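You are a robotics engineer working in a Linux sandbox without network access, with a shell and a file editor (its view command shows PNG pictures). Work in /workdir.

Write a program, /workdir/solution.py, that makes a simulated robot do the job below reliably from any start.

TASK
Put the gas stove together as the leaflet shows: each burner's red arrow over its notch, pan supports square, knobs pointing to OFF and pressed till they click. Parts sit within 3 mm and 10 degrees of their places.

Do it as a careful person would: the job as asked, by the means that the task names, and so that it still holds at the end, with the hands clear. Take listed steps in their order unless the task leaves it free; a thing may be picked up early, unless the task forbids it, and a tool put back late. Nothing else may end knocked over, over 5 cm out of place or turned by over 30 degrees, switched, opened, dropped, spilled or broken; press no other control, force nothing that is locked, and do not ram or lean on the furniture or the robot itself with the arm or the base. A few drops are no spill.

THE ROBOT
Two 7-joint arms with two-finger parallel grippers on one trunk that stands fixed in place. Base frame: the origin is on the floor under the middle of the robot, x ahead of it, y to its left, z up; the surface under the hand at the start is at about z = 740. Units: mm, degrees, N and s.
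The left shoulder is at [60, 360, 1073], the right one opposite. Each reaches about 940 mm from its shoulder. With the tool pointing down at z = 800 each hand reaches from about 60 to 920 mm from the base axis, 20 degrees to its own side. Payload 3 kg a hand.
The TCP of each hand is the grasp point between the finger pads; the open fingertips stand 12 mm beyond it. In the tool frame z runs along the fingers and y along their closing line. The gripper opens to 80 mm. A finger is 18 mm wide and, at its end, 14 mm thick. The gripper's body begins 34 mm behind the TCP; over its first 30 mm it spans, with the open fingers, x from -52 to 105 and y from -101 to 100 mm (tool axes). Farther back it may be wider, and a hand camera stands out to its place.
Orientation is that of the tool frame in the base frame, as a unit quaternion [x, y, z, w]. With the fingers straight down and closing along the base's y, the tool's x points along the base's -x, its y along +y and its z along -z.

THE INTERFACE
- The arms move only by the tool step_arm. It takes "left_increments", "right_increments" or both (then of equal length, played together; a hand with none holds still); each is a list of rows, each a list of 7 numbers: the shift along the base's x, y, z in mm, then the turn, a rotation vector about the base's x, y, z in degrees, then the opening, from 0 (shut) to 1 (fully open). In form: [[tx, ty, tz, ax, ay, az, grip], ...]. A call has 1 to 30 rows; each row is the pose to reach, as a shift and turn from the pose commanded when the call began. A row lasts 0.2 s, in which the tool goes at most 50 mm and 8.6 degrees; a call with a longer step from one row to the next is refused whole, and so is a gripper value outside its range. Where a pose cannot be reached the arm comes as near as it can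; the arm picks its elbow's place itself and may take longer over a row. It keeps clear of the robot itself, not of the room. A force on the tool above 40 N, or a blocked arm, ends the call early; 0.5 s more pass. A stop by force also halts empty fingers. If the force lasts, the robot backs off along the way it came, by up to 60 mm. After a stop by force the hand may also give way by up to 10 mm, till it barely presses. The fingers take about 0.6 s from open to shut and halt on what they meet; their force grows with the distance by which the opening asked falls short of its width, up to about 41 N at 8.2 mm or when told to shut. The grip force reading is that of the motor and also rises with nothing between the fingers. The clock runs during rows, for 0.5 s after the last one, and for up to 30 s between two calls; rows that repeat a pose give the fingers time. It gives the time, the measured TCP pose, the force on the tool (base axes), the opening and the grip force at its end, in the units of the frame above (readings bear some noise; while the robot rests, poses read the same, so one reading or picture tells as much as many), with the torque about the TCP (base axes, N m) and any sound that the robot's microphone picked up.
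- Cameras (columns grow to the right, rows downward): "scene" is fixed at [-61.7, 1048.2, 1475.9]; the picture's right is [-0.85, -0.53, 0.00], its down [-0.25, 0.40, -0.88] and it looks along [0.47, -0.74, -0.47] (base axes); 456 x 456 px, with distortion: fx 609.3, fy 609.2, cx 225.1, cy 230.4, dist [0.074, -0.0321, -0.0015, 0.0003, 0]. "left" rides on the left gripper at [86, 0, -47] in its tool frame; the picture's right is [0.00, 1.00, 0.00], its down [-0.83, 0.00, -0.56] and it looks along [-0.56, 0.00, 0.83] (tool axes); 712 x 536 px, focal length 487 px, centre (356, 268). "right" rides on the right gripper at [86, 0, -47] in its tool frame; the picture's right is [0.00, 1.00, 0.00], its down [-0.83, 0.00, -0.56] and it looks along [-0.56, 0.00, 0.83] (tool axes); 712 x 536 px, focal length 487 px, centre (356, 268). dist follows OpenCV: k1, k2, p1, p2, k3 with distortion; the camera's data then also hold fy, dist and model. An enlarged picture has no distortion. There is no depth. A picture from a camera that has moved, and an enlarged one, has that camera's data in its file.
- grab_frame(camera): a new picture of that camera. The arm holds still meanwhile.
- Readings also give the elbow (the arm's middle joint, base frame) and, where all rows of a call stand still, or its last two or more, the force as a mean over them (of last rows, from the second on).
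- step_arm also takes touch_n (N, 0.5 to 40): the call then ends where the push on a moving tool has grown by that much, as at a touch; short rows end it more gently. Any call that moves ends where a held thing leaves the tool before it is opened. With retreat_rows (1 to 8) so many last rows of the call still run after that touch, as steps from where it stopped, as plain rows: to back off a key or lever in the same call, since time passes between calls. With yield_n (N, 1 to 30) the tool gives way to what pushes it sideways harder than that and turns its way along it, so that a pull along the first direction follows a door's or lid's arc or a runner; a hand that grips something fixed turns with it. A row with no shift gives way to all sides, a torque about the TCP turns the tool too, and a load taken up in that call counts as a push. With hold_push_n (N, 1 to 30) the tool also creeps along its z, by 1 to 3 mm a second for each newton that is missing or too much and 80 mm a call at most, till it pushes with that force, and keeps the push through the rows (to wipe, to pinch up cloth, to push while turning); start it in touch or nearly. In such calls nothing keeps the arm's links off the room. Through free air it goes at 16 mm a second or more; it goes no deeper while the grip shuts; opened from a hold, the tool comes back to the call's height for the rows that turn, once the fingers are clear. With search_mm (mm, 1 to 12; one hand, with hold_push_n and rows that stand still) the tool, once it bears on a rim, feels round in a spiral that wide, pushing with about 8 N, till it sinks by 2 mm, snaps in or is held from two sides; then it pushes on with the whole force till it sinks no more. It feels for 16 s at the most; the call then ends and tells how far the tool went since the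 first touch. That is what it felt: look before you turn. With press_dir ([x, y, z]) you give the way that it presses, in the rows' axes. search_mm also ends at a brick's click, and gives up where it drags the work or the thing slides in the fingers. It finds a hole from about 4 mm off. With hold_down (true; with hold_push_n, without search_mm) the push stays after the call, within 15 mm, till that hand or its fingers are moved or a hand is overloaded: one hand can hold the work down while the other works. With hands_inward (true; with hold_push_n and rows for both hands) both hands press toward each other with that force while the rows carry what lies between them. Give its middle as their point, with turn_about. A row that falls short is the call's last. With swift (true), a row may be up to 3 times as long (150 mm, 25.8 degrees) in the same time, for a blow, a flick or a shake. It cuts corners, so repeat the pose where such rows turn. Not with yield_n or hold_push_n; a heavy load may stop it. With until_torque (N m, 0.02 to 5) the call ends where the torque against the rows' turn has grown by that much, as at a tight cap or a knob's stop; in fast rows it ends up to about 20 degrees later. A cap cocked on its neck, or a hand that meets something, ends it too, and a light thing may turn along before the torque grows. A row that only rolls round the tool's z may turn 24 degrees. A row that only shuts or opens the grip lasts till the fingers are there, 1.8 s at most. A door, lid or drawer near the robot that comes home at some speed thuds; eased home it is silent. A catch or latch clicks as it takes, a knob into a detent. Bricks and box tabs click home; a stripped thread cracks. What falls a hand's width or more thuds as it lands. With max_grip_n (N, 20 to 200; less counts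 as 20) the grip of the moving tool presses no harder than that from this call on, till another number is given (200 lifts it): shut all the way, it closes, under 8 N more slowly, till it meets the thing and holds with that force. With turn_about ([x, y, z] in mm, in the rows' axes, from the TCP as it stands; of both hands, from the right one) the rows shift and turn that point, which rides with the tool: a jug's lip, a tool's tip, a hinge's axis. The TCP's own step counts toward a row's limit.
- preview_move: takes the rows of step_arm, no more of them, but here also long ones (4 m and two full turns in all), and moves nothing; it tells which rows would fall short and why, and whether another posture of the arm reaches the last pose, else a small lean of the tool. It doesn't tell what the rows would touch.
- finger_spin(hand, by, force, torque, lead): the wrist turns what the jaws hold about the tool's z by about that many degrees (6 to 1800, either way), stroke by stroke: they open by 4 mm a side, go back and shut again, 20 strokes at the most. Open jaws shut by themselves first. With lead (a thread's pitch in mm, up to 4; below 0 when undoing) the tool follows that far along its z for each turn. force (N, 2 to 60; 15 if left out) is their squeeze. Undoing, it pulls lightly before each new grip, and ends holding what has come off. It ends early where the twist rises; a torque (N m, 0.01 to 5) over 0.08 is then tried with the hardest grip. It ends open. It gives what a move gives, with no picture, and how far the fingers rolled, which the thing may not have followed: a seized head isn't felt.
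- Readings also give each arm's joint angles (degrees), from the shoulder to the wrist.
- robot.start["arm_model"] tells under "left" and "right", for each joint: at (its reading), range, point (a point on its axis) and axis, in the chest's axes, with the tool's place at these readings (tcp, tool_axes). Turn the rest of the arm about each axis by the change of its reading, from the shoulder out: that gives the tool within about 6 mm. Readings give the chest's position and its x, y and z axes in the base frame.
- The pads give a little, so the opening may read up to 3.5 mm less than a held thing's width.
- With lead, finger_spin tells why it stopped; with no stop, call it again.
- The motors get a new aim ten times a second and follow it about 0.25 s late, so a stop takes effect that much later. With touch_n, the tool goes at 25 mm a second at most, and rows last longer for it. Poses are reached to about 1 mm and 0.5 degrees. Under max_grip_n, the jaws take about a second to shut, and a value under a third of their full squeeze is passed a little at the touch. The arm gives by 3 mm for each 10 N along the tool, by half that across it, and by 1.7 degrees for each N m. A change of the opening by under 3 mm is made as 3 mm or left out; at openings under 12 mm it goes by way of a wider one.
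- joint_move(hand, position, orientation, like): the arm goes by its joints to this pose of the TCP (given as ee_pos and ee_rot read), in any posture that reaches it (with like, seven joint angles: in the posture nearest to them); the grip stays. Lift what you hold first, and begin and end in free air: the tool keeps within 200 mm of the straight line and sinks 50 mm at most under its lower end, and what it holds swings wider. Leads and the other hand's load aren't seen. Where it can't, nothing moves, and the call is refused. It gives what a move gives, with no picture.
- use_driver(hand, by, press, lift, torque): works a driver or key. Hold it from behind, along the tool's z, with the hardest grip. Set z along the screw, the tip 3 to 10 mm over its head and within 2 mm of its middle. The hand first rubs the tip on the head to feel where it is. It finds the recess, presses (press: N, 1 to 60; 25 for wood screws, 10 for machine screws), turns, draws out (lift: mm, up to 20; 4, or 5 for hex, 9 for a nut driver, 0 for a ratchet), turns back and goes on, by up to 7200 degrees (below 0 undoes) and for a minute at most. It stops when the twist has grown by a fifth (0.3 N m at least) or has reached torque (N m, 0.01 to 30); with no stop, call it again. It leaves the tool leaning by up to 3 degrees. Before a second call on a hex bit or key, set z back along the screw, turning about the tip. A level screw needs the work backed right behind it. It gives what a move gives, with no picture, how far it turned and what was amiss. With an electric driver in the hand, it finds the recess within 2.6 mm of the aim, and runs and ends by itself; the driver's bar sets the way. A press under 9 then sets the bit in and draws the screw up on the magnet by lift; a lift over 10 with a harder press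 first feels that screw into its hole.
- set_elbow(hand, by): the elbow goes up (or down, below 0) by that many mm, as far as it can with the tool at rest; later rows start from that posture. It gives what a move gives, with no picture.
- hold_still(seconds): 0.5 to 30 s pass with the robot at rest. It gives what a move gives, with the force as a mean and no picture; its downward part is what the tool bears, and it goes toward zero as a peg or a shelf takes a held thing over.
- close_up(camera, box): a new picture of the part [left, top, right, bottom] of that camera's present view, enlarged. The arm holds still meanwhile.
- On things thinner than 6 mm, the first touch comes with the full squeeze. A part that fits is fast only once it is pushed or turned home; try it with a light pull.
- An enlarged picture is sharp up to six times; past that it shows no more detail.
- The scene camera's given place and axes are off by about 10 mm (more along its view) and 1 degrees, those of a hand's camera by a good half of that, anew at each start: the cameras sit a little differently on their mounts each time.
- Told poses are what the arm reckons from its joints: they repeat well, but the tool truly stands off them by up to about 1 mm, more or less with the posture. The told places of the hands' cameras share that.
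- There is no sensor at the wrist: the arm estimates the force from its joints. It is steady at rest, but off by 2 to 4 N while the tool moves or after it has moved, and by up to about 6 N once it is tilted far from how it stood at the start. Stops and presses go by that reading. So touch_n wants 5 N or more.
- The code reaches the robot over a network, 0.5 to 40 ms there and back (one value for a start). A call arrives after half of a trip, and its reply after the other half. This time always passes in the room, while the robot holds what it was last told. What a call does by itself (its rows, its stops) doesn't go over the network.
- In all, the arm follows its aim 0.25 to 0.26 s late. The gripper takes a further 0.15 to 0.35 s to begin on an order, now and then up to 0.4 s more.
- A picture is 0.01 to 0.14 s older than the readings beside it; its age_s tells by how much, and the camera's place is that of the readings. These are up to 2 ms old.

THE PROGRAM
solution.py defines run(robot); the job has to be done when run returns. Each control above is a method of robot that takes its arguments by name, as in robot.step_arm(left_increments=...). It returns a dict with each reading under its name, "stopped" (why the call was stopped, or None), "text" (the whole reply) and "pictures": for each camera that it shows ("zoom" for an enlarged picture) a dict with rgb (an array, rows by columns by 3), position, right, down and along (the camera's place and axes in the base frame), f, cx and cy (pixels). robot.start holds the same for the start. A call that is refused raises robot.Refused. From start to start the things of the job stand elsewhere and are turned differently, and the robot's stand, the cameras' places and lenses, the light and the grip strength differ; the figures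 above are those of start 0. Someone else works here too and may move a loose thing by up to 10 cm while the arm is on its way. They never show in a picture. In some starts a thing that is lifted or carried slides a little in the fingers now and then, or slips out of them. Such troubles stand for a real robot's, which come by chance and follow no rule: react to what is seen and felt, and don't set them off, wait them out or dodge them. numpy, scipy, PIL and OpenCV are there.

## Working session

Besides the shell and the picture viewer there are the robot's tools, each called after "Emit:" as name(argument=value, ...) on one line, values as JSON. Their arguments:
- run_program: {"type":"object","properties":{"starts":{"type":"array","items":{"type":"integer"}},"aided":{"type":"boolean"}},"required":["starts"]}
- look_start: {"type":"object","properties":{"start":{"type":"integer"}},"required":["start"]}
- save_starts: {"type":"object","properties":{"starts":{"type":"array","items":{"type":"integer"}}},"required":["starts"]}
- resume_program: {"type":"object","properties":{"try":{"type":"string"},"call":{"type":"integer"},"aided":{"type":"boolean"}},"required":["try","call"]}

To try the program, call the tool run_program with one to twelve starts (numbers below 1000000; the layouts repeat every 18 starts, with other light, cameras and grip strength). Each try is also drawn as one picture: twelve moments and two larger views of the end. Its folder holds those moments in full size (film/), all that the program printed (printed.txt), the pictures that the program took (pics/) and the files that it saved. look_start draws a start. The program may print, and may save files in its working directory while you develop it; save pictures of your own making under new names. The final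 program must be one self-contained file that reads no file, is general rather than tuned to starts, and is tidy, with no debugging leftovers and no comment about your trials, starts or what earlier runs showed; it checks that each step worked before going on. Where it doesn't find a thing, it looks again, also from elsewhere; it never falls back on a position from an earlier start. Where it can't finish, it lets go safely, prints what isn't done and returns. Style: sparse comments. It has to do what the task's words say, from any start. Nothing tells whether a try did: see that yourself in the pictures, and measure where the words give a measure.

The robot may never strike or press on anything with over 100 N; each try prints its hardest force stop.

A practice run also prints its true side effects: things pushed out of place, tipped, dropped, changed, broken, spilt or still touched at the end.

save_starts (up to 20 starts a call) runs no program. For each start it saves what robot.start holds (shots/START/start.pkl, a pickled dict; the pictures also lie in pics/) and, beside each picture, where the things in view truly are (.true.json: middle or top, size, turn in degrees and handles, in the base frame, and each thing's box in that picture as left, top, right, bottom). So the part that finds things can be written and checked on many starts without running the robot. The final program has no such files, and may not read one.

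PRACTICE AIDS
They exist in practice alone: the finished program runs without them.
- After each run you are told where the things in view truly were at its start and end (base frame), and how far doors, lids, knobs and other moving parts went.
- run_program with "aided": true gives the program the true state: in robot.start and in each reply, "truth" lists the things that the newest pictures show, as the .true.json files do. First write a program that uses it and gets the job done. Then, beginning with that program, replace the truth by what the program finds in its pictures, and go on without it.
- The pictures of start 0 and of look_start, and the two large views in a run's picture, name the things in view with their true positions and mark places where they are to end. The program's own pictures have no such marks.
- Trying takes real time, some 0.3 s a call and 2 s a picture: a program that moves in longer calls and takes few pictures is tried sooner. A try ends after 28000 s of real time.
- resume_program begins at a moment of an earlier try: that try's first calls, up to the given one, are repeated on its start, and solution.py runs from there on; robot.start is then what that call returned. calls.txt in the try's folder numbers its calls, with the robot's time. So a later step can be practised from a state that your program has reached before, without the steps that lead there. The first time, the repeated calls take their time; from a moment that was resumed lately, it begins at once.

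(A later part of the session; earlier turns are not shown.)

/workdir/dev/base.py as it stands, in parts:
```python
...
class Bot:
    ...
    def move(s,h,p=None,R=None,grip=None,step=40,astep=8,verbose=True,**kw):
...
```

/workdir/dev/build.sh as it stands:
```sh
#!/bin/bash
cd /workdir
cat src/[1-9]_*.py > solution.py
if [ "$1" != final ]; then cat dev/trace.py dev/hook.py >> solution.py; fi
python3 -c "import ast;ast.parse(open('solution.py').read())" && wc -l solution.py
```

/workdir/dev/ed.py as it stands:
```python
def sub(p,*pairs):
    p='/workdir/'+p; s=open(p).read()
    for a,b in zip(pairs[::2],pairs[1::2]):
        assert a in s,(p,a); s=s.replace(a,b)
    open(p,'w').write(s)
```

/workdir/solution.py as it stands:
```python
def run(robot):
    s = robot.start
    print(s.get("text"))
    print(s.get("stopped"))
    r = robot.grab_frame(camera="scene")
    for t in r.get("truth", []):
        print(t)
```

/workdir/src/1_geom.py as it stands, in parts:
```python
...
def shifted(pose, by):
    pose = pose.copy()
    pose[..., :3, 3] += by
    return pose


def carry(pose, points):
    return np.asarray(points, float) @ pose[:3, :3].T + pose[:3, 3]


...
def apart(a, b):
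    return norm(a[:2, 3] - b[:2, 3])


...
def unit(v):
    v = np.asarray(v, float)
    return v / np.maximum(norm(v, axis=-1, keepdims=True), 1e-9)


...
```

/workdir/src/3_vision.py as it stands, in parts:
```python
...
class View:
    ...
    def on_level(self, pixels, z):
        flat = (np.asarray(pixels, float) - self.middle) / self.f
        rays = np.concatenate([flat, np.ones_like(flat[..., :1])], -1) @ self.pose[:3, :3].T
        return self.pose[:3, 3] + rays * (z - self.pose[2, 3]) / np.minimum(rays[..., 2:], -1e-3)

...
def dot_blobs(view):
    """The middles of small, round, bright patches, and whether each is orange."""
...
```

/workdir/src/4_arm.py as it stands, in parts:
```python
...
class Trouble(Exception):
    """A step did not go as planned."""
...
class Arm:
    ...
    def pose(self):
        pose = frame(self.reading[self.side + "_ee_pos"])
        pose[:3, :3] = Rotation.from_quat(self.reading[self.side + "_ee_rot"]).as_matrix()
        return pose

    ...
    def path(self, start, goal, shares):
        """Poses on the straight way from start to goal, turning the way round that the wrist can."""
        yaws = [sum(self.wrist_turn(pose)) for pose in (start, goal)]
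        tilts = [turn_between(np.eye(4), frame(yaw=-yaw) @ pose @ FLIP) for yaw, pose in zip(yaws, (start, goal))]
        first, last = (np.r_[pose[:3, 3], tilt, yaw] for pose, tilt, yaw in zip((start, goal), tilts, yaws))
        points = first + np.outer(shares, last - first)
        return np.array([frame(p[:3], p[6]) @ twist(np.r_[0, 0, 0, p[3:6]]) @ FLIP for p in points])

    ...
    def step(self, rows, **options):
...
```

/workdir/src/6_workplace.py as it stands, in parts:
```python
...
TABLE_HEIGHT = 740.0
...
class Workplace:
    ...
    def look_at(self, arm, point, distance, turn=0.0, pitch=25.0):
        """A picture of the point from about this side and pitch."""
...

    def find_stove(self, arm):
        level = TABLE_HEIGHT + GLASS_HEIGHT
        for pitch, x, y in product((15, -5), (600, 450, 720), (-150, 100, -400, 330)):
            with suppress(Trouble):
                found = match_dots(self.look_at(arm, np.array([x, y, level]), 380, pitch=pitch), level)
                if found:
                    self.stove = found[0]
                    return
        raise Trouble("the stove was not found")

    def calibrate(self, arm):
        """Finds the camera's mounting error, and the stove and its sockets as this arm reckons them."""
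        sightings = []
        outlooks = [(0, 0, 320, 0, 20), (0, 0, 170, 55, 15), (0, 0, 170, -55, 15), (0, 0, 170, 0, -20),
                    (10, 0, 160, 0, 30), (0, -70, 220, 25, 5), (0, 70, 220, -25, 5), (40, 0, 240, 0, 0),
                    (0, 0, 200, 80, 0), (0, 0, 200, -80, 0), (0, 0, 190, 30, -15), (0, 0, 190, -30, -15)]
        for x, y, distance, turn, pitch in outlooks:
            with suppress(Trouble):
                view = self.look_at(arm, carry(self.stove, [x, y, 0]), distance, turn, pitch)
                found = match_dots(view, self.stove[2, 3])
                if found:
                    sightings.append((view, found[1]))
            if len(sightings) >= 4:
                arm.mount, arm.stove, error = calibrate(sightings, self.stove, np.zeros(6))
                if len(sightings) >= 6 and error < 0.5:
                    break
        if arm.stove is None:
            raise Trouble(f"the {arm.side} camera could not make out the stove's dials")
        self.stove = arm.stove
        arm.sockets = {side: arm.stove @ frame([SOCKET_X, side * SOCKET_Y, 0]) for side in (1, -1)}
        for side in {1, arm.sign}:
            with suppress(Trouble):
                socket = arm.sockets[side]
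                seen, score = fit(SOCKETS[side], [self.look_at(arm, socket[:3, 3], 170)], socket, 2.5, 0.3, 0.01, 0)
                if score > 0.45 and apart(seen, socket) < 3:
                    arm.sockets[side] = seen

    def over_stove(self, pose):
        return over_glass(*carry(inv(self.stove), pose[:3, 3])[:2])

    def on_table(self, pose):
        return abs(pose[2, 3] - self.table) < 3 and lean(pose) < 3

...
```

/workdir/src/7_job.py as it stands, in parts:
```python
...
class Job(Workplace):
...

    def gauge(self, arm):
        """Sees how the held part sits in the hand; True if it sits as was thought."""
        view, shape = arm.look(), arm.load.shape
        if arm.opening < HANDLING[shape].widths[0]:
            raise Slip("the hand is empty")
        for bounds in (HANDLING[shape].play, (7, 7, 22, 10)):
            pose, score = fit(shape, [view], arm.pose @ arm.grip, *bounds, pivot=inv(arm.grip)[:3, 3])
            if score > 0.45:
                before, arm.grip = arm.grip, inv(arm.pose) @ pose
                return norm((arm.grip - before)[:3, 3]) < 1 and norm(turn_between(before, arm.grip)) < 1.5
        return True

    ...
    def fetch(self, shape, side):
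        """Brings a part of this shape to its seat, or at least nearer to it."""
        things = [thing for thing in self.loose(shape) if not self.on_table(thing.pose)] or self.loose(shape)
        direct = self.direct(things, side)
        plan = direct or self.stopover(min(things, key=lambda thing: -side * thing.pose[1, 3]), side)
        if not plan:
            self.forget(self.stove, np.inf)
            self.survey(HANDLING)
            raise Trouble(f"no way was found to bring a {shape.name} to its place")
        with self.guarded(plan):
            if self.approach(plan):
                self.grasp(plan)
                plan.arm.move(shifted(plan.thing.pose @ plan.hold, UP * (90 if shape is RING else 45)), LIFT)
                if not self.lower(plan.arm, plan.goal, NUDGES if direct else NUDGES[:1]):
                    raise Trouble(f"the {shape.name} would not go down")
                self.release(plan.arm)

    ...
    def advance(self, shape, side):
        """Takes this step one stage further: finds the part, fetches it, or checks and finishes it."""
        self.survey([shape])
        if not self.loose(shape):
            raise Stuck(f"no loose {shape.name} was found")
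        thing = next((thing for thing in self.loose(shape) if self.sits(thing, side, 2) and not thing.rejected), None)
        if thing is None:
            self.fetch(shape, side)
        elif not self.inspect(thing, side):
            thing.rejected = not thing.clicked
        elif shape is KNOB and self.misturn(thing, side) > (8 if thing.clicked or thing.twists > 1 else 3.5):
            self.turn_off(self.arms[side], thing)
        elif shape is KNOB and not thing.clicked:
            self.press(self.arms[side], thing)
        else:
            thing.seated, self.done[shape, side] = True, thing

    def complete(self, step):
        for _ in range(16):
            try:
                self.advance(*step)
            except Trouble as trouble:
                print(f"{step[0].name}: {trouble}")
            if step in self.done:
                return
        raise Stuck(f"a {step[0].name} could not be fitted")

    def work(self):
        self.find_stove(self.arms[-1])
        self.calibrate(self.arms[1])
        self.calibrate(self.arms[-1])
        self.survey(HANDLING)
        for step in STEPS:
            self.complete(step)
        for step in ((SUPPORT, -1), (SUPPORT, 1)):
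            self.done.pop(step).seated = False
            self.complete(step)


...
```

```bash
cd /workdir && cp old/final_702dc912.py solution.py && cat src/1_geom.py src/3_vision.py
```

```text
"""Puts the gas stove together: drip rings, burners, pan supports, knobs."""
from collections import namedtuple
from contextlib import contextmanager, suppress
from itertools import product

import cv2
import numpy as np
from scipy.ndimage import grey_opening, maximum_filter
from scipy.optimize import least_squares
from scipy.spatial.transform import Rotation

# ---------------------------------------------------------------- poses (4 x 4; mm, degrees)

UP = np.array([0.0, 0.0, 1.0])
FLIP = np.diag([-1.0, 1.0, -1.0, 1.0])
inv = np.linalg.inv
norm = np.linalg.norm


def frame(at=(0, 0, 0), yaw=0.0, pitch=0.0, roll=0.0):
    pose = np.eye(4)
    pose[:3, :3] = Rotation.from_euler("ZYX", [yaw, pitch, roll], degrees=True).as_matrix()
    pose[:3, 3] = at
    return pose


def tool(at, yaw=0.0, pitch=0.0, roll=0.0):
    """A tool pose with the fingers down; below 0, pitch points them away from the camera."""
    return frame(at, yaw, pitch, roll) @ FLIP


def twist(six):
    pose = np.eye(4)
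    pose[:3, :3] = Rotation.from_rotvec(six[3:], degrees=True).as_matrix()
    pose[:3, 3] = six[:3]
    return pose


def shifted(pose, by):
    pose = pose.copy()
    pose[..., :3, 3] += by
    return pose


def carry(pose, points):
    return np.asarray(points, float) @ pose[:3, :3].T + pose[:3, 3]


def heading(pose):
    return np.degrees(np.arctan2(pose[1, 0], pose[0, 0]))


def lean(pose):
    return np.degrees(np.arccos(np.clip(pose[2, 2], -1, 1)))


def turn_between(start, end):
    return Rotation.from_matrix(end[:3, :3] @ start[:3, :3].T).as_rotvec(degrees=True)


def apart(a, b):
    return norm(a[:2, 3] - b[:2, 3])


def wrap(angle, period=360.0):
    return (angle + period / 2) % period - period / 2


def unit(v):
    v = np.asarray(v, float)
    return v / np.maximum(norm(v, axis=-1, keepdims=True), 1e-9)


def radial(degrees):
    a = np.radians(degrees)
    return np.stack([np.cos(a), np.sin(a), np.zeros_like(a)], -1)


# ---------------------------------------------------------------- seeing

class View:
    """A picture of a hand's camera, with that camera's calibrated pose."""

    def __init__(self, picture, mount, tool_pose, opening, stove=None):
        u, _, v = np.linalg.svd(np.stack([picture["right"], picture["down"], picture["along"]], 1))
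        self.told = np.eye(4)
        self.told[:3, :3], self.told[:3, 3] = u @ v, picture["position"]
        self.pose = self.told @ twist(mount)
        self.f, self.middle = picture["f"], np.array([picture["cx"], picture["cy"]]) - 0.5
        self.tool, self.opening, self.stove = tool_pose, opening, stove
        self.rgb = picture["rgb"].astype(np.float32)
        self.soft = cv2.GaussianBlur(np.sqrt(self.rgb + 4), (0, 0), 0.8)
        self.grain = max(0.03, float(np.median(norm(self.soft[::3, 2::3] - self.soft[::3, :-2:3], axis=-1))) / 2)

    def project(self, points):
        local = (np.asarray(points, float) - self.pose[:3, 3]) @ self.pose[:3, :3]
        return local[..., :2] / np.maximum(local[..., 2:], 1) * self.f + self.middle

    def on_level(self, pixels, z):
        flat = (np.asarray(pixels, float) - self.middle) / self.f
        rays = np.concatenate([flat, np.ones_like(flat[..., :1])], -1) @ self.pose[:3, :3].T
        return self.pose[:3, 3] + rays * (z - self.pose[2, 3]) / np.minimum(rays[..., 2:], -1e-3)

    def inside(self, pixels):
        return ((pixels > 2) & (pixels < np.array(self.rgb.shape[1::-1]) - 3)).all(-1)

    @staticmethod
    def sample(image, pixels):
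        grid = pixels.reshape(len(pixels), -1, 2).astype(np.float32)
        values = cv2.remap(image, grid, None, cv2.INTER_LINEAR, borderMode=cv2.BORDER_REPLICATE)
        return values.reshape(pixels.shape[:-1] + image.shape[2:])

    def sees(self, points, bodies=()):
        """Which points are in the picture and hidden neither by the fingers, the stove nor these bodies."""
        eye = self.pose[:3, 3]
        seen = self.inside(self.project(points))
        local, lens = carry(inv(self.tool), points), carry(inv(self.tool), eye)
        for x in (10.0, 3.0, -4.0, -10.0):
            share = (lens[0] - x) / np.maximum(lens[0] - local[:, 0], 1e-3)
            _, y, z = (lens + (local - lens) * share[:, None]).T
            depth = np.abs(y) - self.opening / 2
            seen &= ~((share < 1) & (z < 14) & (depth > -1.5) & (depth < 16.5 + np.clip(-z - 8, 0, 12)))
        if self.stove is not None:
            local, lens = carry(inv(self.stove), points), carry(inv(self.stove), eye)
            x, y, _ = (local - (lens - local) * local[:, 2:] / (lens[2] - local[:, 2:])).T
            seen &= (local[:, 2] > -3) | ~over_glass(x, y)
        steps = np.concatenate([np.arange(1.2, 30, 1.2), np.arange(30, 120, 2.5)])
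        for shape, pose in bodies:
            local, lens = carry(inv(pose), points), carry(inv(pose), eye)
            seen &= ~shape.solid(local[:, None] + unit(lens - local)[:, None] * steps[:, None]).any(1)
        return seen

    def edges(self, shape, pose, groups, reach, pivot):
        """Candidate edges across each visible sample: their offsets (mm), weights, and rates per pose change."""
        table = shape.table[np.isin(shape.table[:, 16], groups)]
        to_eye = carry(inv(pose), self.pose[:3, 3]) - table[:, :3]
        first, second = ((table[:, k:k + 3] * to_eye).sum(1) > 0 for k in (6, 9))
        table = table[np.where(table[:, 17] > 0, first ^ second, first | second)]
        table = table[self.sees(carry(pose, table[:, :3]), [(shape, pose)])]
        if not len(table):
            return np.zeros((0, 5)), np.zeros((0, 5)), np.zeros((0, 6)), np.zeros(0)
        points = carry(pose, table[:, :3])
        pixels = self.project(points)
        rates = np.stack([self.project(points + axis * 0.1) - pixels for axis in pose[:3, :3].T], -1) * 10
        along = np.einsum("nij,nj->ni", rates, table[:, 3:6])
        across = unit(along[:, ::-1] * [1, -1])
        scale = self.f / ((points - self.pose[:3, 3]) @ self.pose[:3, 2])
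        push = np.einsum("ni,nij->nj", across, rates) / scale[:, None]
        jacobian = np.hstack([push, np.radians(np.cross(table[:, :3] - pivot, push))])

        half = int(np.clip(reach * np.median(scale), 3, 70)) + 5
        offsets = np.arange(-half, half + 1)
        lines = pixels[:, None] + across[:, None] * offsets[:, None]
        profile = sum(self.sample(self.soft, lines + (along * table[:, 15:16] * k)[:, None]) for k in (-0.33, 0, 0.33))
        slope = np.gradient(profile / 3, axis=1)
        polarity = np.sign((push * table[:, 12:15]).sum(1))[:, None]
        size = norm(slope, axis=-1) * (slope[..., 1] * polarity >= 0)
        sharp = size - grey_opening(size, size=(1, 11))
        left, mid, right = size[:, :-2], size[:, 1:-1], size[:, 2:]
        strength = np.where((mid > left) & (mid >= right) & self.inside(lines[:, 1:-1]), sharp[:, 1:-1], 0)
        place = offsets[1:-1] + np.clip((right - left) / np.maximum(2 * (2 * mid - left - right), 1e-6), -0.5, 0.5)
        best = np.argsort(-strength, 1)[:, :5]
        strength, place = np.take_along_axis(strength, best, 1), np.take_along_axis(place, best, 1)
        weight = strength ** 2 / (strength ** 2 + (2.5 * self.grain) ** 2)
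        weight *= 0.7 + 0.3 * strength / np.maximum(strength[:, :1], 1e-6)
        return place / scale[:, None], weight, jacobian, 1 / scale


def align(shape, views, pose, spread, groups, pivot):
    """One round of fitting within this spread (three shifts, three turns about the pivot, in the thing's axes)."""
    spread = np.asarray(spread, float)
    reach = norm(spread[:3]) + np.radians(spread[3:].max()) * (shape.radius + norm(pivot[:2])) + 0.5
    found = [view.edges(shape, pose, groups, reach, pivot) for view in views]
    place, weight, jacobian, pixel = (np.concatenate(column) for column in zip(*found))
    if len(place) < 20:
        return pose, 0.0
    jacobian = jacobian * spread
    finest = np.maximum(0.8 * pixel, 0.22)[:, None]

    def match(guesses, blur):
        misses = place - (guesses @ jacobian.T)[..., None]
        return misses, weight * np.exp(-0.5 * (misses / np.maximum(blur, finest)) ** 2)

    blur = min(reach / 7, 2.0)
    guesses = np.random.default_rng(0).normal(0, 0.5, (int(np.clip(reach ** 2 * 8, 1, 1200)), 6))
    guesses[0] = 0
    ranks = np.concatenate([match(part, blur)[1].max(2).mean(1) for part in np.array_split(guesses, 8)])
    guesses = guesses[np.argsort(-ranks)[:24]]
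    for blur in np.geomspace(max(blur, 0.4), 0.2, 10):
        misses, agree = match(guesses, blur)
        pull = agree / (agree.sum(2, keepdims=True) + 0.15) / np.maximum(blur, finest) ** 2
        normal = (jacobian.T * pull.sum(2)[:, None]) @ jacobian + 12 * np.eye(6)
        gradient = (pull * misses).sum(2) @ jacobian - 12 * guesses
        guesses = guesses + np.linalg.solve(normal, gradient[..., None])[..., 0]
    scores = match(guesses, 0.35)[1].max(2).mean(1)
    best = np.argmax(scores - 0.01 * (guesses ** 2).sum(1))
    return pose @ frame(pivot) @ twist(guesses[best] * spread) @ frame(-pivot), float(scores[best])


def best_turn(shape, views, pose):
    """The pose turned about its axis to where its mark shows; and that mark's contrast."""
    turns = np.arange(-shape.period / 2, shape.period / 2)
    contrast = np.zeros(len(turns))

    def tones(view, probes, tone):
        spun = Rotation.from_euler("z", turns[:, None], degrees=True).as_matrix() @ probes.T
        points = carry(pose, spun.transpose(0, 2, 1))
        seen = view.sees(points.reshape(-1, 3)).reshape(len(turns), -1)
        values = tone(view.sample(view.rgb, view.project(points)))
        if not seen.any():
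            return np.zeros(len(turns))
        return ((values - np.median(values[seen])) * seen).sum(1) / np.maximum(seen.sum(1), len(probes) / 3)

    for view in views:
        contrast += tones(view, shape.probes, shape.tone) / len(views)
    contrast = np.convolve(np.pad(contrast, 3, "wrap"), np.ones(7) / 7, "valid")
    merit = contrast.copy()
    if shape in (LARGE, SMALL):
        merit += 0.3 * np.mean([tones(view, shape.holes, SUPPORT.tone) for view in views], 0)
    best = np.argmax(merit)
    return pose @ frame(yaw=turns[best]), float(contrast[best])


def fit(shape, views, pose, shift, rise, tilt, turn, pivot=(0, 0, 0)):
    """The thing's pose within these bounds of this one, and how much of its outline the pictures bear out (0 to 1)."""
    pivot = np.array(pivot, float)
    spread = np.array([shift, shift, rise, tilt, tilt, turn], float)
    starts = [pose]
    if turn > 15:
        spread[5] = 0
        rough, _ = align(shape, views, pose, spread, [ROUND], pivot)
        rough, _ = align(shape, views, rough, np.minimum(spread, 3.5), [ROUND], pivot)
        if shape.period:
            rough, spread[5] = best_turn(shape, views, rough)[0], 5
        starts = [rough, pose @ frame(yaw=heading(inv(pose) @ rough))]
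    starts += [align(shape, views, start, spread, [ROUND, KEYED], pivot)[0] for start in starts]
    spread = np.minimum(spread, [2.5, 2.5, 2.5, 3, 3, 5])
    found = [align(shape, views, start, spread, [ROUND, KEYED], pivot) for start in starts]
    pose, score = max(found, key=lambda result: result[1])
    for _ in range(2):
        pose, score = align(shape, views, pose, np.minimum(spread, 1.3), [ROUND, KEYED, FINE], pivot)
    return pose, score


def agreement(shape, views, pose, groups=(ROUND, KEYED)):
    return align(shape, views, pose, np.full(6, 0.2), groups, np.zeros(3))[1]


def mark_strength(shape, views, pose):
    """How clearly the prongs, the arrow or the stripe show."""
    if shape is SUPPORT:
        return agreement(shape, views, pose, [KEYED])
    return best_turn(shape, views, pose)[1] if shape.period else 1.0


def candidates(shape, view, level, count, spacing):
    """Places on this level where the picture shows the thing's circles, the likeliest first."""
    cell = 1.0 if shape.radius < 50 else 1.5
    height, width = view.rgb.shape[:2]
    corners = view.on_level([[0, 0], [width, 0], [0, height], [width, height]], level)[:, :2]
    low = np.maximum(corners.min(0), view.pose[:2, 3] - 620)
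    high = np.minimum(corners.max(0), view.pose[:2, 3] + 620)
    ground = np.stack(np.meshgrid(*(np.arange(a, b, cell) for a, b in zip(low, high)), indexing="ij"), -1)
    votes, fields = 0, {}
    for radius, z in shape.circles:
        if z not in fields:
            pixels = view.project(np.dstack([ground, np.full(ground.shape[:2], level + z)]))
            plan = cv2.GaussianBlur(view.sample(view.soft, pixels), (0, 0), 0.7)
            gx, gy = cv2.Sobel(plan, -1, 0, 1) / 8, cv2.Sobel(plan, -1, 1, 0) / 8
            seen = view.inside(pixels).astype(np.float32)
            damp = seen / ((gx ** 2 + gy ** 2).sum(2) + (3 * view.grain) ** 2)
            fields[z] = (gx ** 2 - gy ** 2).sum(2) * damp, 2 * (gx * gy).sum(2) * damp, seen
        half = int(radius / cell) + 4
        dx, dy = np.mgrid[-half:half + 1, -half:half + 1]
        band = np.exp(-0.5 * (np.hypot(dx, dy) - radius / cell) ** 2)
        band, angle = band / band.sum(), 2 * np.arctan2(dy, dx)
        votes = votes + sum(cv2.filter2D(field, -1, band * wave(angle), borderType=cv2.BORDER_CONSTANT)
                            for field, wave in zip(fields[z], (np.cos, np.sin)))
    votes = votes / len(shape.circles)
    peaks = np.argwhere((votes == maximum_filter(votes, int(spacing / cell))) & (votes > 0.15))
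    peaks = sorted(peaks, key=lambda peak: -votes[tuple(peak)])[:count]
    return [frame([*ground[tuple(peak)], level]) for peak in peaks]


def dot_blobs(view):
    """The middles of small, round, bright patches, and whether each is orange."""
    red, green, blue = np.moveaxis(view.rgb, 2, 0)
    pixels, orange = [], []
    for is_orange, channel in ((True, red - (green + blue) / 2), (False, view.rgb.min(2))):
        peak = cv2.morphologyEx(cv2.GaussianBlur(channel, (0, 0), 0.7), cv2.MORPH_TOPHAT, np.ones((35, 35), np.uint8))
        mask = (peak > 22) & (peak > 0.5 * cv2.dilate(peak, np.ones((9, 9), np.uint8)))
        _, labels, boxes, _ = cv2.connectedComponentsWithStats(mask.astype(np.uint8))
        for label, (x, y, w, h, area) in enumerate(boxes):
            if 12 < area < 900 and area > 0.62 * w * h and max(w, h) < 2.4 * min(w, h):
                rows, columns = np.nonzero(labels[y:y + h, x:x + w] == label)
                weights = peak[rows + y, columns + x] - 0.4 * peak[rows + y, columns + x].max()
                middle = np.average([columns + x, rows + y], axis=1, weights=np.maximum(weights, 0))
                if view.inside(middle - [w, h]) and view.inside(middle + [w, h]):
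                    pixels.append(middle)
                    orange.append(is_orange)
    return np.array(pixels).reshape(-1, 2), np.array(orange, bool)


def match_dots(view, level):
    """The stove's rough pose from the pattern of its dial dots, and each matched (dot, pixel)."""
    pixels, orange = dot_blobs(view)
    seen = view.on_level(pixels, level)[:, :2] @ [1, 1j]
    model = DOTS[:, :2] @ [1, 1j]
    best = None
    for i, j in ((0, 1), (2, 3), (0, 3), (1, 2)):
        for a in seen[orange]:
            for b in seen[orange]:
                spin = (b - a) / (model[j] - model[i])
                if abs(abs(spin) - 1) > 0.12:
                    continue
                misses = np.abs(a + (model - model[i])[:, None] * spin - seen) + 99 * (DOT_IS_ORANGE[:, None] != orange)
                hits = np.flatnonzero(misses.min(1) < 2.5)
                merit = len(hits) - misses.min(1)[hits].mean() / 3
                if len(hits) >= 5 and (best is None or merit > best[0]):
                    origin = a - model[i] * spin
                    best = (merit, frame([origin.real, origin.imag, level], np.angle(spin, deg=True)),
                            [(k, pixels[misses[k].argmin()]) for k in hits])
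    return best[1:] if best else None


def calibrate(sightings, stove, mount):
    """The camera's mounting error and the stove's pose that best explain all sightings of the dots."""
    def misses(x):
        dots = carry(frame(x[6:9], x[9]), DOTS)
        errors = [(x[:6] - mount) * np.array([0.02] * 3 + [0.2] * 3)]
        for view, pairs in sightings:
            view.pose = view.told @ twist(x[:6])
            scales = norm(dots - view.pose[:3, 3], axis=1) / view.f
            errors += [(view.project(dots[k]) - pixel) * scales[k] for k, pixel in pairs]
        return np.concatenate(errors)

    result = least_squares(misses, np.r_[mount, stove[:3, 3], heading(stove)], loss="soft_l1", f_scale=0.3)
    return result.x[:6], frame(result.x[6:9], result.x[9]), float(np.sqrt(np.mean(result.fun[6:] ** 2)))
```

```bash
cd /workdir && cat src/2_shapes.py && cat dev/trace.py dev/hook.py dev/s.sh dev/sab.py dev/ed.py
```

```text
# ---------------------------------------------------------------- shapes of the things

# The stove's frame lies on the glass midway between the spindles, x to the back.
GLASS_HEIGHT = 68.0
GLASS_FRONT, GLASS_BACK, GLASS_HALF_WIDTH = -37.0, 243.0, 250.0
SOCKET_X, SOCKET_Y = 128.0, 128.0
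SPINDLE_Y, SPINDLE_HEIGHT = 33.0, 15.5
DOTS = np.array([[0, 59, 0], [0, -7, 0], [-26, 33, 0], [-26, -33, 0], [25, 33, 0], [25, -33, 0]], float)
DOT_IS_ORANGE = np.array([True, True, True, True, False, False])
ROUND, KEYED, FINE = 0, 1, 2


def over_glass(x, y):
    return (x > GLASS_FRONT) & (x < GLASS_BACK) & (abs(y) < GLASS_HALF_WIDTH)


class Section:
    """A polygon in (radius, height) that tells which points lie inside it."""

    def __init__(self, corners):
        self.mask = np.zeros((240, 360), np.uint8)
        cv2.fillPoly(self.mask, [np.round(np.array(corners) * 4).astype(np.int32) + 2], 1)
        self.mask = cv2.erode(self.mask, np.ones((3, 3), np.uint8)) > 0

    def holds(self, r, z):
        return self.mask[np.clip(z * 4 + 2.5, 0, 239).astype(int), np.clip(r * 4 + 2.5, 0, 359).astype(int)]


class Shape:
    """The edges of a thing as short samples, in a frame at the middle of its foot."""

    def __init__(self, name, profile, period):
        self.name, self.period = name, period
        self.profile = np.array(profile, float)
        self.radius, self.height = self.profile.max(0)
        self.section, self.prong = Section(profile), None
        self.rows, self.circles = [], []
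        self.probes, self.tone = np.zeros((0, 3)), None

    def add(self, points, along, faces, brighter, span, group, outline=False):
        columns = [points, along, faces[0], faces[1], brighter, [span, group, outline]]
        self.rows.append(np.hstack([np.broadcast_to(c, points.shape) for c in columns]))
        self.table = np.vstack(self.rows)

    def revolve(self, corners, outline=False):
        """Adds the circles that these corners of the anticlockwise profile sweep."""
        for i in corners:
            before, corner, after = self.profile[[i - 1, i, (i + 1) % len(self.profile)]]
            count = int(np.clip(corner[0] * 1.6, 40, 100))
            out = radial((np.arange(count) + 0.5) * 360 / count)
            faces = [unit(out * side[1] - UP * side[0]) for side in (corner - before, after - corner)]
            self.add(out * corner[0] + UP * corner[1], np.cross(UP, out), faces, (faces[0] + faces[1]) * outline,
                     2 * np.pi * corner[0] / count, ROUND, outline)

    def line(self, start, end, faces, brighter, spacing, outline=False):
        length = norm(end - start)
        count = max(1, int(length / spacing))
        points = start + np.outer((np.arange(count) + 0.5) / count, end - start)
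        self.add(points, unit(end - start), faces, brighter, length / count, KEYED, outline)

    def paint(self, corners, bright):
        """Adds an anticlockwise polygon that is painted on the top."""
        corners = np.array([[x, y, self.height] for x, y in corners])
        for start, end in zip(corners, np.roll(corners, -1, 0)):
            self.line(start, end, (UP, UP), np.cross(end - start, UP) * (-1 if bright else 1), 1.2)

    def solid(self, points):
        x, y, z = np.abs(points[..., 0]), np.abs(points[..., 1]), points[..., 2]
        inside = self.section.holds(np.hypot(x, y), z)
        if self.prong:
            inside |= (np.minimum(x, y) < 1.7) & self.prong.holds(np.maximum(x, y), z)
        return inside

    def hull(self):
        out = radial(np.arange(0, 360, 20.0))
        return np.vstack([out * self.radius + UP * z for z in (0, self.height)] + [out * self.radius / 2])


def redness(rgb):
    return (rgb[..., 0] - rgb[..., 1]) / (rgb[..., 0] + rgb[..., 1] + 10)


def brightness(rgb):
    return np.log(rgb.mean(-1) + 10)


def make_ring():
    shape = Shape("drip ring", [(30.5, 0), (73.5, 0), (80.2, 10.5), (80.2, 11.8), (77, 12), (71.1, 3.4), (30.5, 3)], 0)
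    shape.revolve([3, 4, 5, 6])
    shape.circles = [(80.2, 12), (77, 12), (71.2, 3.5), (30.6, 3.5)]
    return shape


def make_burner(name, outer, top, bore, spigot):
    shape = Shape(name, [(bore, 0), (spigot - 2, 0), (spigot, 2), (spigot, 13.4), (outer, 13.4), (outer, 22),
                         (top, 28), (bore + 2, 28), (bore, 26)], 360)
    shape.revolve([4, 5, 6, 7])
    shape.circles = [(outer, 22), (top, 28), (bore + 2, 28)]
    shape.paint([(top - 0.9, 0), (top - 11.3, 4.7), (top - 11.3, -4.7)], bright=False)
    holes = np.vstack([radial(np.arange(15, 350, 10.0)) * (top - 2.4),
                       radial((np.arange(1, 27) + 0.5) * 360 / 28) * (top - 6.9)]) + UP * 27.8
    for out in radial(np.arange(0, 360, 90.0)):
        shape.add(holes + out * 0.9, np.cross(UP, out), (UP, UP), out, 0.3, FINE)
    shape.holes = holes
    shape.probes = np.array([[top - back, y, 28] for back, y in ((4, 0), (6, 0), (8, 0), (10, -2), (10, 2))], float)
    shape.tone = redness
    return shape


def make_support():
    shape = Shape("pan support", [(64.8, 0), (68.8, 0), (68.8, 8.8), (64.8, 8.8)], 90)
    shape.revolve([0, 1, 2, 3], outline=True)
    shape.circles = [(68.8, 8.8), (64.8, 8.8), (68.8, 0), (64.8, 0)]
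    prong = np.array([(60.2, 8.8), (68.8, 8.8), (68.8, 36.7), (76, 42.5), (76, 50.7), (30, 50.7), (30, 45.7),
                      (56.5, 40.6), (60.2, 37)])
    for out in radial(np.arange(0, 360, 90.0)):
        corners = prong[:, :1] * out + prong[:, 1:] * UP
        for start, end in zip(corners[1:], np.roll(corners, -1, 0)[1:]):
            rim = unit(np.cross(np.cross(UP, out), end - start))
            for flank in (np.cross(UP, out), np.cross(out, UP)):
                shape.line(start + 2 * flank, end + 2 * flank, (rim, flank), rim + flank, 4, outline=True)
    shape.prong, shape.radius, shape.height = Section(prong), 76.0, 51.0
    shape.probes = np.vstack([radial(np.arange(0, 360, 90.0)) * r + UP * 48 for r in range(33, 76, 6)])
    shape.tone = lambda rgb: -brightness(rgb)
    return shape


def make_knob():
    shape = Shape("knob", [(0, 0), (19.3, 0), (19.3, 5), (16, 5.2), (15.4, 23), (14.6, 24.1), (0, 24.1)], 360)
    shape.revolve([1, 2, 3, 4])
    shape.circles = [(15.5, 23), (19.4, 4.8)]
    shape.paint([(1.8, -1.6), (15.8, -1.6), (15.8, 1.6), (1.8, 1.6)], bright=True)
    shape.probes = np.array([[x, 0, 24] for x in (5, 7, 9, 11, 13)], float)
    shape.tone = brightness
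    return shape


def make_socket(bore):
    shape = Shape("socket", [(bore, 0), (29.6, 0), (29.6, 18.2), (28.1, 20), (bore + 0.9, 20), (bore, 19)], 0)
    shape.revolve([2, 3, 4, 5])
    return shape


RING, SUPPORT, KNOB = make_ring(), make_support(), make_knob()
LARGE = make_burner("large burner", 40.8, 33.0, 13.0, 23.5)
SMALL = make_burner("small burner", 33.9, 26.0, 10.8, 19.4)
SPINDLE = Shape("spindle", [(0, 0), (3, 0), (3, SPINDLE_HEIGHT), (0, SPINDLE_HEIGHT)], 0)
SOCKETS = {1: make_socket(24.5), -1: make_socket(20.4)}




TRACE = ['calibrate', 'advance', 'direct', 'stopover', 'approach', 'lower', 'inspect', 'press', 'let_go', 'turn_off']
QUIET = []
NOPRE = ['direct', 'approach', 'inspect']


# ======== development hook ========
import pickle as _pk, time as _tm, traceback as _tb
np.set_printoptions(precision=1, suppress=True, linewidth=200)
_LOG = {'views': [], 'fits': []}
_S = {'depth': 0, 't': 0.0, 'n': 0, 'truth': None, 'pic': None, 'quiet': 0}
def _d(v):
    if isinstance(v, np.ndarray) and v.shape == (4, 4):
        if v[2, 2] < -0.3:
            y, p, r = Rotation.from_matrix((v @ FLIP)[:3, :3]).as_euler('ZYX', degrees=True)
            return '<%.1f %.1f %.1f y%.0f p%.0f r%.0f>' % (*v[:3, 3], y, p, r)
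        return '[%.1f %.1f %.1f y%.1f l%.1f]' % (*v[:3, 3], heading(v), lean(v))
    if isinstance(v, Shape): return v.name
    if isinstance(v, Thing): return v.shape.name + _d(v.pose)
    if isinstance(v, Arm): return v.side
    if isinstance(v, View): return 'V%s' % getattr(v, 'id', '')
    if isinstance(v, Plan): return 'plan(%.1f %s %s pick%s end%s)' % (v.cost, v.arm.side, _d(v.thing), _d(v.pick), _d(v.goal @ v.hold))
    if isinstance(v, dict): return '{}'
    if isinstance(v, (tuple, list)) and len(v) > 7: return '..'
    if isinstance(v, (tuple, list)): return '(' + ' '.join(_d(x) for x in v) + ')'
    if isinstance(v, (float, np.floating)): return '%.2f' % v
    if isinstance(v, np.ndarray) and v.size > 8: return '..'
    return str(v)
_OUT = open('trace.txt', 'w', buffering=1)
def _p(*a): print('%4.0f %3d' % (_S['t'], _S['n']), ' ' * _S['depth'], *a, file=_OUT)
def _trace(cls, name, pre=True, post=True):
    f = getattr(cls, name)
    def g(self, *a, **k):
        if pre and name not in NOPRE: _p(name, *[_d(x) for x in a])
        _S['depth'] += 1
        try: r = f(self, *a, **k)
        finally: _S['depth'] -= 1
        if post and r is not None: _p(name, '->', _d(r))
        return r
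    setattr(cls, name, g)
for _n in TRACE: _trace(Job, _n, post=_n not in QUIET)
_look = Arm.look
def _look2(self):
    v = _look(self); v.id = _S['n']; v.truth = _S['truth']
    _LOG['views'].append(dict(id=v.id, side=self.side, mount=self.mount, tool=v.tool, opening=v.opening, stove=v.stove, pic=_S['pic'], truth=v.truth))
    return v
Arm.look = _look2
_KEY = {'drip ring': ('ring', 0), 'pan support': ('support', 0), 'large burner': ('large', -90), 'small burner': ('small', -90), 'knob': ('knob', 90)}
_fit = fit
def fit(shape, views, pose, *a, **k):
    r = _fit(shape, views, pose, *a, **k)
    _LOG['fits'].append(dict(shape=shape.name, views=[v.id for v in views], start=pose, a=a, k=k, pose=r[0], score=r[1]))
    e = ''
    if views[-1].truth and shape.name in _KEY:
        key, off = _KEY[shape.name]; c = carry(r[0], UP * shape.height / 2)
        T = [t for t in views[-1].truth if key in t['name']]
        if T:
            t = min(T, key=lambda t: norm(c - t['centre']))
            e = 'err %s y%.0f tl%d' % (c - t['centre'], wrap(heading(r[0]) - t['yaw'] - off, shape.period) if shape.period else 0, t['tilt'])
    if not _S['quiet'] or r[1] > 0.36: _p('fit', shape.name, _d(views), _d(r[0]), '%.2f' % r[1], 'c%.2f' % mark_strength(shape, views, r[0]) if shape.period else '', e)
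    return r
def _hush(name):
    f = getattr(Job, name)
    def g(self, *a, **k):
        _S['quiet'] = 1
        try: return f(self, *a, **k)
        finally: _S['quiet'] = 0
    setattr(Job, name, g)
for _n in ('note', 'review'): _hush(_n)
_agr = agreement
def agreement(shape, views, pose, *a):
    r = _agr(shape, views, pose, *a)
    if not a: _p('agree %.2f' % r)
    return r
_cal = calibrate
def calibrate(*a):
    r = _cal(*a); _p('cal', np.round(r[0], 2).tolist(), _d(r[1]), '%.2f' % r[2], len(a[0])); return r
_feel = Arm.feel
def _feel2(self, goal, *a, **k):
    r = _feel(self, goal, *a, **k); _p('feel short %.1f' % r, 'lat', (self.pose - goal)[:2, 3], 'F', self.reading[self.side + '_contact_force'], 'touch' if self.reading['stopped'] else '', 'q', np.round(self.reading[self.side + '_joint angles']).astype(int).tolist()); return r
Arm.feel = _feel2
class _Spy:
    def __init__(self, robot): self._r = robot; self.start = robot.start; self.Refused = robot.Refused
    def __getattr__(self, name):
        f = getattr(self._r, name)
        def g(**k):
            _S['n'] += 1
            try: r = f(**k)
            except self._r.Refused as e:
                _p('REFUSED', name, str(e)[:200]); raise
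            if 't' in r: _S['t'] = r['t']
            if name == 'grab_frame':
                _S['truth'] = r.get('truth'); _S['pic'] = {a: b for a, b in r['pictures'][k['camera']].items() if a != 'rgb'}
            if name == 'preview_move' and 'every row' not in r['text']: _p('preview', r['text'][:260].replace('\n', ' '))
            if r.get('stopped') and 'as was asked' not in r['stopped']: _p('STOP', r['stopped'][:120], r['left_ee_pos'] if 'left_increments' in k else r['right_ee_pos'], r['left_opening'], r['right_opening'], len(k.get('left_increments') or k.get('right_increments') or ()))
            if 'heard' in r['text']: _p([l for l in r['text'].splitlines() if 'heard' in l], r.get('left_contact_force'), r.get('right_contact_force'))
            if name == 'joint_move': _p('WRIST unwind', k['hand'])
            if name == 'step_arm':
                side = 'left' if 'left_increments' in k else 'right'; rows = k[side + '_increments']
                if len(rows) == 1 and not any(rows[0][:6]) and rows[0][6] == 0: _p('shut', r[side + '_opening'], r[side + '_grip_force'])
                q = r[side + '_joint angles']
                if abs(q[4]) > 80 or q[5] < 4: _p('WRIST', side, q)
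            return r
        return g
_run = run
def run(robot):
    t0 = _tm.time()
    try: _run(_Spy(robot))
    except Exception: _p(_tb.format_exc())
    _p('END real %.0fs' % (_tm.time() - t0))
    _pk.dump(_LOG, open('log.pkl', 'wb'))
#!/bin/bash
# short view of a run's logs
for d in $(ls -dv /workdir/runs/$(printf %03d $1)_start${2:-*}); do echo "== $(basename $d) $(tail -1 $d/trace.txt)"; grep -E "STOP|WRIST|REFUSED|> False|Error|stopover|turn_off|hunt|overturn" $d/trace.txt | sed 's/; the commanded pose is now the measured one//; s/the held thing left the tool/SLIP/; s/stopped in //' | cut -c1-150 | head -${N:-14}; grep -v "slipped from" $d/printed.txt | cut -c1-150 | head -8; done

_SAB = {}
_lower = Job.lower
_rng = np.random.default_rng(int(_tm.time() * 1000) % 100000)
def _lower2(self, arm, goal, nudges):
    sh = arm.load.shape; key = (sh, len(self.done)); n = _SAB[key] = _SAB.get(key, 0) + 1
    if n == 1 and len(nudges) > 1 and sh is SUPPORT:
        how = HANDLING[sh]
        back = unit((arm.load.pose[:3, 3] - goal[:3, 3]) * [1, 1, 0]) * _rng.uniform(25, 75)
        self.travel(arm, shifted(goal @ inv(arm.grip), back + UP * {RING: 36, SUPPORT: 46, KNOB: 32}.get(sh, 28)))
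        _p('SABOTAGE', sh.name, back)
        load, arm.load = arm.load, None
        arm.jaws(min(arm.opening + 12, 80)); arm.load = load
        raise Slip('dropped for a test')
    return _lower(self, arm, goal, nudges)
Job.lower = _lower2
_trace(Job, 'leaning_parts', pre=False); _hush('leaning_parts')
def sub(p,*pairs):
    p='/workdir/'+p; s=open(p).read()
    for a,b in zip(pairs[::2],pairs[1::2]):
        assert a in s,(p,a); s=s.replace(a,b)
    open(p,'w').write(s)
```

```bash
cd /workdir && ls runs/034_start1021; cat runs/034_start1021/printed.txt; awk '{print NF}' runs/034_start1021/calls.txt | sort | uniq -c; tail -130 runs/034_start1021/calls.txt | awk '{printf "%s:%s:%s ", $1, $2, substr($4,1,4)}'; echo; grep -h "STOP" runs/0[23]*/trace.txt | grep -v "left the tool" | cut -c1-170 | head -20; echo; grep -h "heard" runs/02[5-9]*/trace.txt runs/030*/trace.txt | grep -i -E "snap|click" | cut -c1-170 | head -40
```

```text
calls.txt
film
film.png
pics
printed.txt
solution.py
    429 4
300:391.7:prev 301:392.9:step 302:397.4:step 303:398.4:hold 304:398.4:grab 305:400.2:step 306:401.2:hold 307:401.2:grab 308:402.4:step 309:404.9:step 310:406.6:step 311:408.3:step 312:409.4:step 313:415.0:step 314:416.1:step 315:417.1:hold 316:417.1:grab 317:418.3:step 318:419.4:step 319:420.5:step 320:422.4:step 321:423.7:step 322:424.8:hold 323:424.8:grab 324:425.9:step 325:428.2:step 326:429.4:step 327:431.1:step 328:431.1:prev 329:433.9:step 330:434.9:hold 331:434.9:grab 332:435.0:prev 333:436.3:step 334:437.3:hold 335:437.4:grab 336:439.4:step 337:440.5:step 338:441.6:step 339:444.8:step 340:445.5:step 341:446.2:step 342:446.9:step 343:447.6:step 344:448.4:step 345:449.1:step 346:449.8:step 347:450.5:step 348:451.2:step 349:453.0:step 350:454.1:step 351:454.1:prev 352:455.4:step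 353:456.4:hold 354:456.5:grab 355:456.5:prev 356:457.9:step 357:458.9:hold 358:458.9:grab 359:459.4:prev 360:460.7:step 361:462.8:step 362:463.8:hold 363:463.9:grab 364:465.5:step 365:466.5:hold 366:466.5:grab 367:467.7:step 368:470.2:step 369:472.1:step 370:473.8:step 371:475.2:step 372:477.5:step 373:478.6:step 374:479.6:hold 375:479.7:grab 376:481.0:step 377:482.1:step 378:483.3:step 379:485.6:step 380:486.7:step 381:488.4:step 382:493.0:step 383:493.0:prev 384:496.1:step 385:497.2:hold 386:497.2:grab 387:497.3:prev 388:499.4:step 389:500.4:hold 390:500.4:grab 391:501.8:step 392:502.9:step 393:504.0:step 394:506.6:step 395:507.3:step 396:508.0:step 397:508.7:step 398:509.4:step 399:510.2:step 400:510.9:step 401:511.6:step 402:513.3:step 403:513.4:prev 404:515.3:step 405:516.4:hold 406:516.4:grab 407:516.4:prev 408:518.6:step 409:519.6:hold 410:519.6:grab 411:519.8:prev 412:521.8:step 413:522.8:hold 414:522.8:grab 415:522.9:prev 416:525.2:step 417:526.2:hold 418:526.2:grab 419:529.5:step 420:529.5:prev 421:533.5:step 422:534.5:hold 423:534.5:grab 424:534.6:prev 425:535.9:step 426:536.9:hold 427:536.9:grab 428:539.6:step 429:543.3:step 

 452 352    ['heard: snap'] [-7.1, 9.1, 22.3] [-0.6, 0.4, 0.4]
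 520 406    ['heard: snap'] [0.8, 0.5, -0.6] [-6.4, 1.9, 17.9]
 478 375    ['heard: snap'] [-6.8, 6.9, 23.5] [-1.1, 0.7, -3.2]
 546 433    ['heard: snap'] [0.0, -0.3, 0.3] [-8.8, -3.4, 20.6]
 500 385    ['heard: snap'] [-8.0, 9.7, 25.4] [1.2, -2.4, -0.3]
 560 438    ['heard: snap'] [1.2, -0.7, -0.5] [-7.7, -5.0, 23.0]
 527 424    ['heard: snap'] [-5.9, 5.7, 24.9] [-1.8, -1.6, 0.4]
 597 482    ['heard: snap'] [-0.4, -0.3, 1.5] [-3.6, -3.6, 22.3]
 456 355    ['heard: snap'] [-2.8, 5.1, 20.1] [1.0, 0.9, 1.7]
 560 437    ['heard: snap'] [1.3, 0.1, 0.8] [-6.8, -1.8, 21.0]
 478 361    ['heard: snap'] [-4.6, 6.5, 25.0] [0.1, 1.3, 1.2]
 553 418    ['heard: snap'] [0.7, 0.9, -0.1] [-8.4, -4.0, 26.4]
 464 351    ['heard: snap'] [-8.6, 9.0, 25.4] [1.4, -1.5, 1.3]
 535 408    ['heard: snap'] [0.6, 0.4, 0.3] [-8.9, -3.3, 23.2]
 448 364    ['heard: snap'] [-7.6, 11.7, 21.5] [-0.2, -1.5, 0.4]
 511 417    ['heard: snap'] [0.0, 2.6, 1.3] [-6.6, -1.6, 20.5]
 436 336    ['heard: snap'] [-3.8, 5.4, 20.6] [1.6, 0.0, -1.4]
 507 394    ['heard: snap'] [0.5, -1.8, -0.4] [-6.6, -2.6, 22.2]
 452 353    ['heard: snap'] [-8.9, 7.7, 23.3] [-1.6, 0.4, -2.2]
 559 437    ['heard: snap'] [1.1, -0.5, -0.8] [-11.0, -2.6, 23.2]
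 437 343    ['heard: snap'] [-7.1, 7.7, 22.8] [0.8, 1.4, -0.9]
 504 399    ['heard: snap'] [-0.7, -0.3, 0.1] [-4.6, 0.1, 17.7]
 441 348    ['heard: snap'] [-5.9, 8.2, 19.8] [-0.4, 0.8, -0.2]
 510 402    ['heard: snap'] [1.1, 1.1, -1.0] [-7.3, 0.8, 16.8]
 418 332    ['heard: snap'] [-6.6, 5.5, 21.5] [1.2, 1.2, -1.3]
 484 384    ['heard: snap'] [1.8, 0.7, 0.1] [-4.5, -1.6, 19.7]
 426 334    ['heard: snap'] [-8.2, 11.7, 26.0] [-0.8, -1.2, -1.1]
 490 391    ['heard: snap'] [0.2, 1.5, 2.5] [-5.1, -1.0, 16.7]
 443 341    ['heard: snap'] [-5.7, 6.1, 22.7] [1.1, -1.9, 0.6]
 507 398    ['heard: snap'] [0.8, -0.4, -0.3] [-7.4, -4.2, 22.2]
 452 340    ['heard: snap'] [-6.7, 6.2, 18.4] [-1.6, 0.6, -0.3]
 518 394    ['heard: snap'] [-0.1, -0.9, -1.3] [-7.9, -2.7, 17.9]
 447 339    ['heard: snap'] [-5.3, 7.8, 20.6] [-1.5, 0.7, -1.5]
 517 395    ['heard: snap'] [-0.9, 0.6, -0.7] [-6.9, -2.8, 19.4]
 437 329    ['heard: snap'] [-2.9, 3.5, 20.2] [0.8, -0.9, -1.8]
 527 401    ['heard: snap'] [2.2, -1.2, 0.7] [-8.6, -3.0, 19.7]
 439 337    ['heard: snap'] [-8.1, 6.8, 23.7] [0.6, -0.7, -1.4]
 510 393    ['heard: snap'] [1.1, -1.0, -0.3] [-5.0, -3.0, 21.2]
 447 345    ['heard: snap'] [-7.3, 5.0, 21.5] [0.6, 0.5, -0.8]
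 517 399    ['heard: snap'] [1.3, -1.0, -0.9] [-5.4, -0.6, 19.0]
```

```bash
cd /workdir && cat > solution.py <<'EOF'
def run(robot):
    s = robot.start
    print("\n".join(l for l in s.get("text").splitlines() if any(k in l for k in ("force", "stop", "heard", "ee_pos"))))
    print(s.get("stopped"))
EOF
```

```text
(no output)
```

Emit:
resume_program(try="034_start1021", call=348)

```text
start 1021: the program ran to its end; ended at 451 s after 0 calls; force stops 1, the hardest at 40 N; side effects: stove knob1 is still touched; picture: runs/036_start1021/film.png
truly, at the start (base frame, mm): burner drip ring middle [601.0, 237.0, 746.0], turned -64.0 degrees; large brass burner middle [473.0, 44.0, 754.0], turned 106.0 degrees; pan support middle [822.0, 224.0, 765.0], turned -9.0 degrees; burner drip ring middle [616.0, -557.0, 746.0], turned 38.0 degrees; small brass burner middle [472.0, -356.0, 754.0], turned 92.0 degrees; pan support middle [910.0, -546.0, 765.0], turned -145.0 degrees; gas knob middle [503.0, -97.0, 752.0], turned -56.0 degrees; gas knob middle [463.0, -164.0, 752.0], turned 22.0 degrees; gas stove middle [702.0, -150.0, 784.0], turned -90.0 degrees
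truly, at the end (base frame, mm): burner drip ring middle [723.0, -22.0, 814.0], turned -66.0 degrees; large brass burner middle [723.0, -21.0, 830.0], turned -90.0 degrees; pan support middle [723.0, -22.0, 836.0], turned 0.0 degrees; burner drip ring middle [723.0, -278.0, 814.0], turned 38.0 degrees; small brass burner middle [723.0, -277.0, 830.0], turned -90.0 degrees; pan support middle [724.0, -279.0, 836.0], turned -90.0 degrees; gas knob middle [503.0, -97.0, 752.0], turned -56.0 degrees; gas knob middle [595.0, -117.0, 822.0], turned -90.0 degrees; gas stove middle [702.0, -150.0, 784.0], turned -90.0 degrees; stove leaflet middle [1010.0, -157.0, 873.0], turned -91.0 degrees
left_ee_pos: [595.9, -117.5, 846.2]
left_contact_force: [-4.0, 4.6, 20.1]
left_grip_force: 24.2
right_ee_pos: [459.5, -589.4, 1073.8]
right_contact_force: [-0.8, -0.2, 0.7]
right_grip_force: 0.0
heard: snap
stops so far: 1, the hardest at 40 N
None
```

```bash
cd /workdir && cp -r src old/src_702dc912 && python3 - <<'EOF'
import sys; sys.path.insert(0,'dev')
from ed import sub
sub('src/6_workplace.py',
'''    def find_stove(self, arm):
        level = TABLE_HEIGHT + GLASS_HEIGHT
''','''    def place_stove(self, pose):
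        """Notes where the stove stands; what lies on it has moved along."""
        for thing in self.things:
            if self.over_stove(thing.pose):
                thing.pose = pose @ inv(self.stove) @ thing.pose
        self.stove = pose

    def find_stove(self, arm):
        level = TABLE_HEIGHT + GLASS_HEIGHT
''',
'''                    self.stove = found[0]
''','''                    self.place_stove(found[0])
''',
'''        if arm.stove is None:
            raise Trouble(f"the {arm.side} camera could not make out the stove's dials")
        self.stove = arm.stove
''','''        if len(sightings) < 4:
            raise Trouble(f"the {arm.side} camera could not make out the stove's dials")
        self.place_stove(arm.stove)
''',
'''            with suppress(Trouble):
                socket = arm.sockets[side]
                seen, score''','''            socket = arm.sockets[side]
            if any(thing.shape is not RING and apart(thing.pose, socket) < 60 for thing in self.things):
                continue
            with suppress(Trouble):
                seen, score''',
'''    def over_stove(self, pose):
''','''    def locate(self):
        self.find_stove(self.arms[-1])
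        for arm in self.arms.values():
            self.calibrate(arm)

    def stove_unmoved(self):
        for side, pitch in product((-1, 1), (25, 5)):
            with suppress(Trouble):
                stove = self.arms[side].stove
                view = self.look_at(self.arms[side], stove[:3, 3], 200, pitch=pitch)
                seen = view.on_level(dot_blobs(view)[0], stove[2, 3])
                if (norm(carry(stove, DOTS)[:, None] - seen, axis=-1) < 1.2).any(1).sum() >= 4:
                    return True
        return False

    def over_stove(self, pose):
''',
'''    def on_table(self, pose):
''','''    def way_out(self, thing):
        """The shift that brings a thing beside the stove out from under the edge of the glass."""
        x, y, _ = carry(inv(self.stove), thing.pose[:3, 3])
        away = [x - np.clip(x, GLASS_FRONT, GLASS_BACK), y - np.clip(y, -GLASS_HALF_WIDTH, GLASS_HALF_WIDTH), 0]
        return self.stove[:3, :3] @ unit(away) * max(thing.shape.radius + 7 - norm(away), 0)

    def on_table(self, pose):
''')
sub('src/7_job.py',
'''    def gauge(self, arm):
''','''    def lift(self, plan):
        arm, thing, out = plan.arm, plan.thing, self.way_out(plan.thing)
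        if norm(out) > 1:
            arm.move(shifted(arm.pose, out + UP * 2), GENTLE)
            thing.pose = shifted(thing.pose, out)
        arm.move(shifted(thing.pose @ plan.hold, UP * (90 if thing.shape is RING else 45)), LIFT)

    def gauge(self, arm):
''',
'''                plan.arm.move(shifted(plan.thing.pose @ plan.hold, UP * (90 if shape is RING else 45)), LIFT)
''','''                self.lift(plan)
''',
'''            thing.rejected = not thing.clicked
''','''            thing.rejected = not thing.clicked
            raise Trouble("it is not seen to sit in its place")
''',
'''                print(f"{step[0].name}: {trouble}")
''','''                print(f"{step[0].name}: {trouble}")
                if not self.stove_unmoved():
                    self.locate()
''',
'''        self.find_stove(self.arms[-1])
        self.calibrate(self.arms[1])
        self.calibrate(self.arms[-1])
''','''        self.locate()
''')
EOF
sed -i "s/'let_go', 'turn_off'\]/'let_go', 'turn_off', 'stove_unmoved', 'locate', 'way_out']/; s/NOPRE = \['direct',/NOPRE = ['way_out', 'stove_unmoved', 'direct',/" dev/trace.py && cat dev/trace.py && dev/build.sh
```

```text
TRACE = ['calibrate', 'advance', 'direct', 'stopover', 'approach', 'lower', 'inspect', 'press', 'let_go', 'turn_off', 'stove_unmoved', 'locate', 'way_out']
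QUIET = []
NOPRE = ['way_out', 'stove_unmoved', 'direct', 'approach', 'inspect']
1460 solution.py
```

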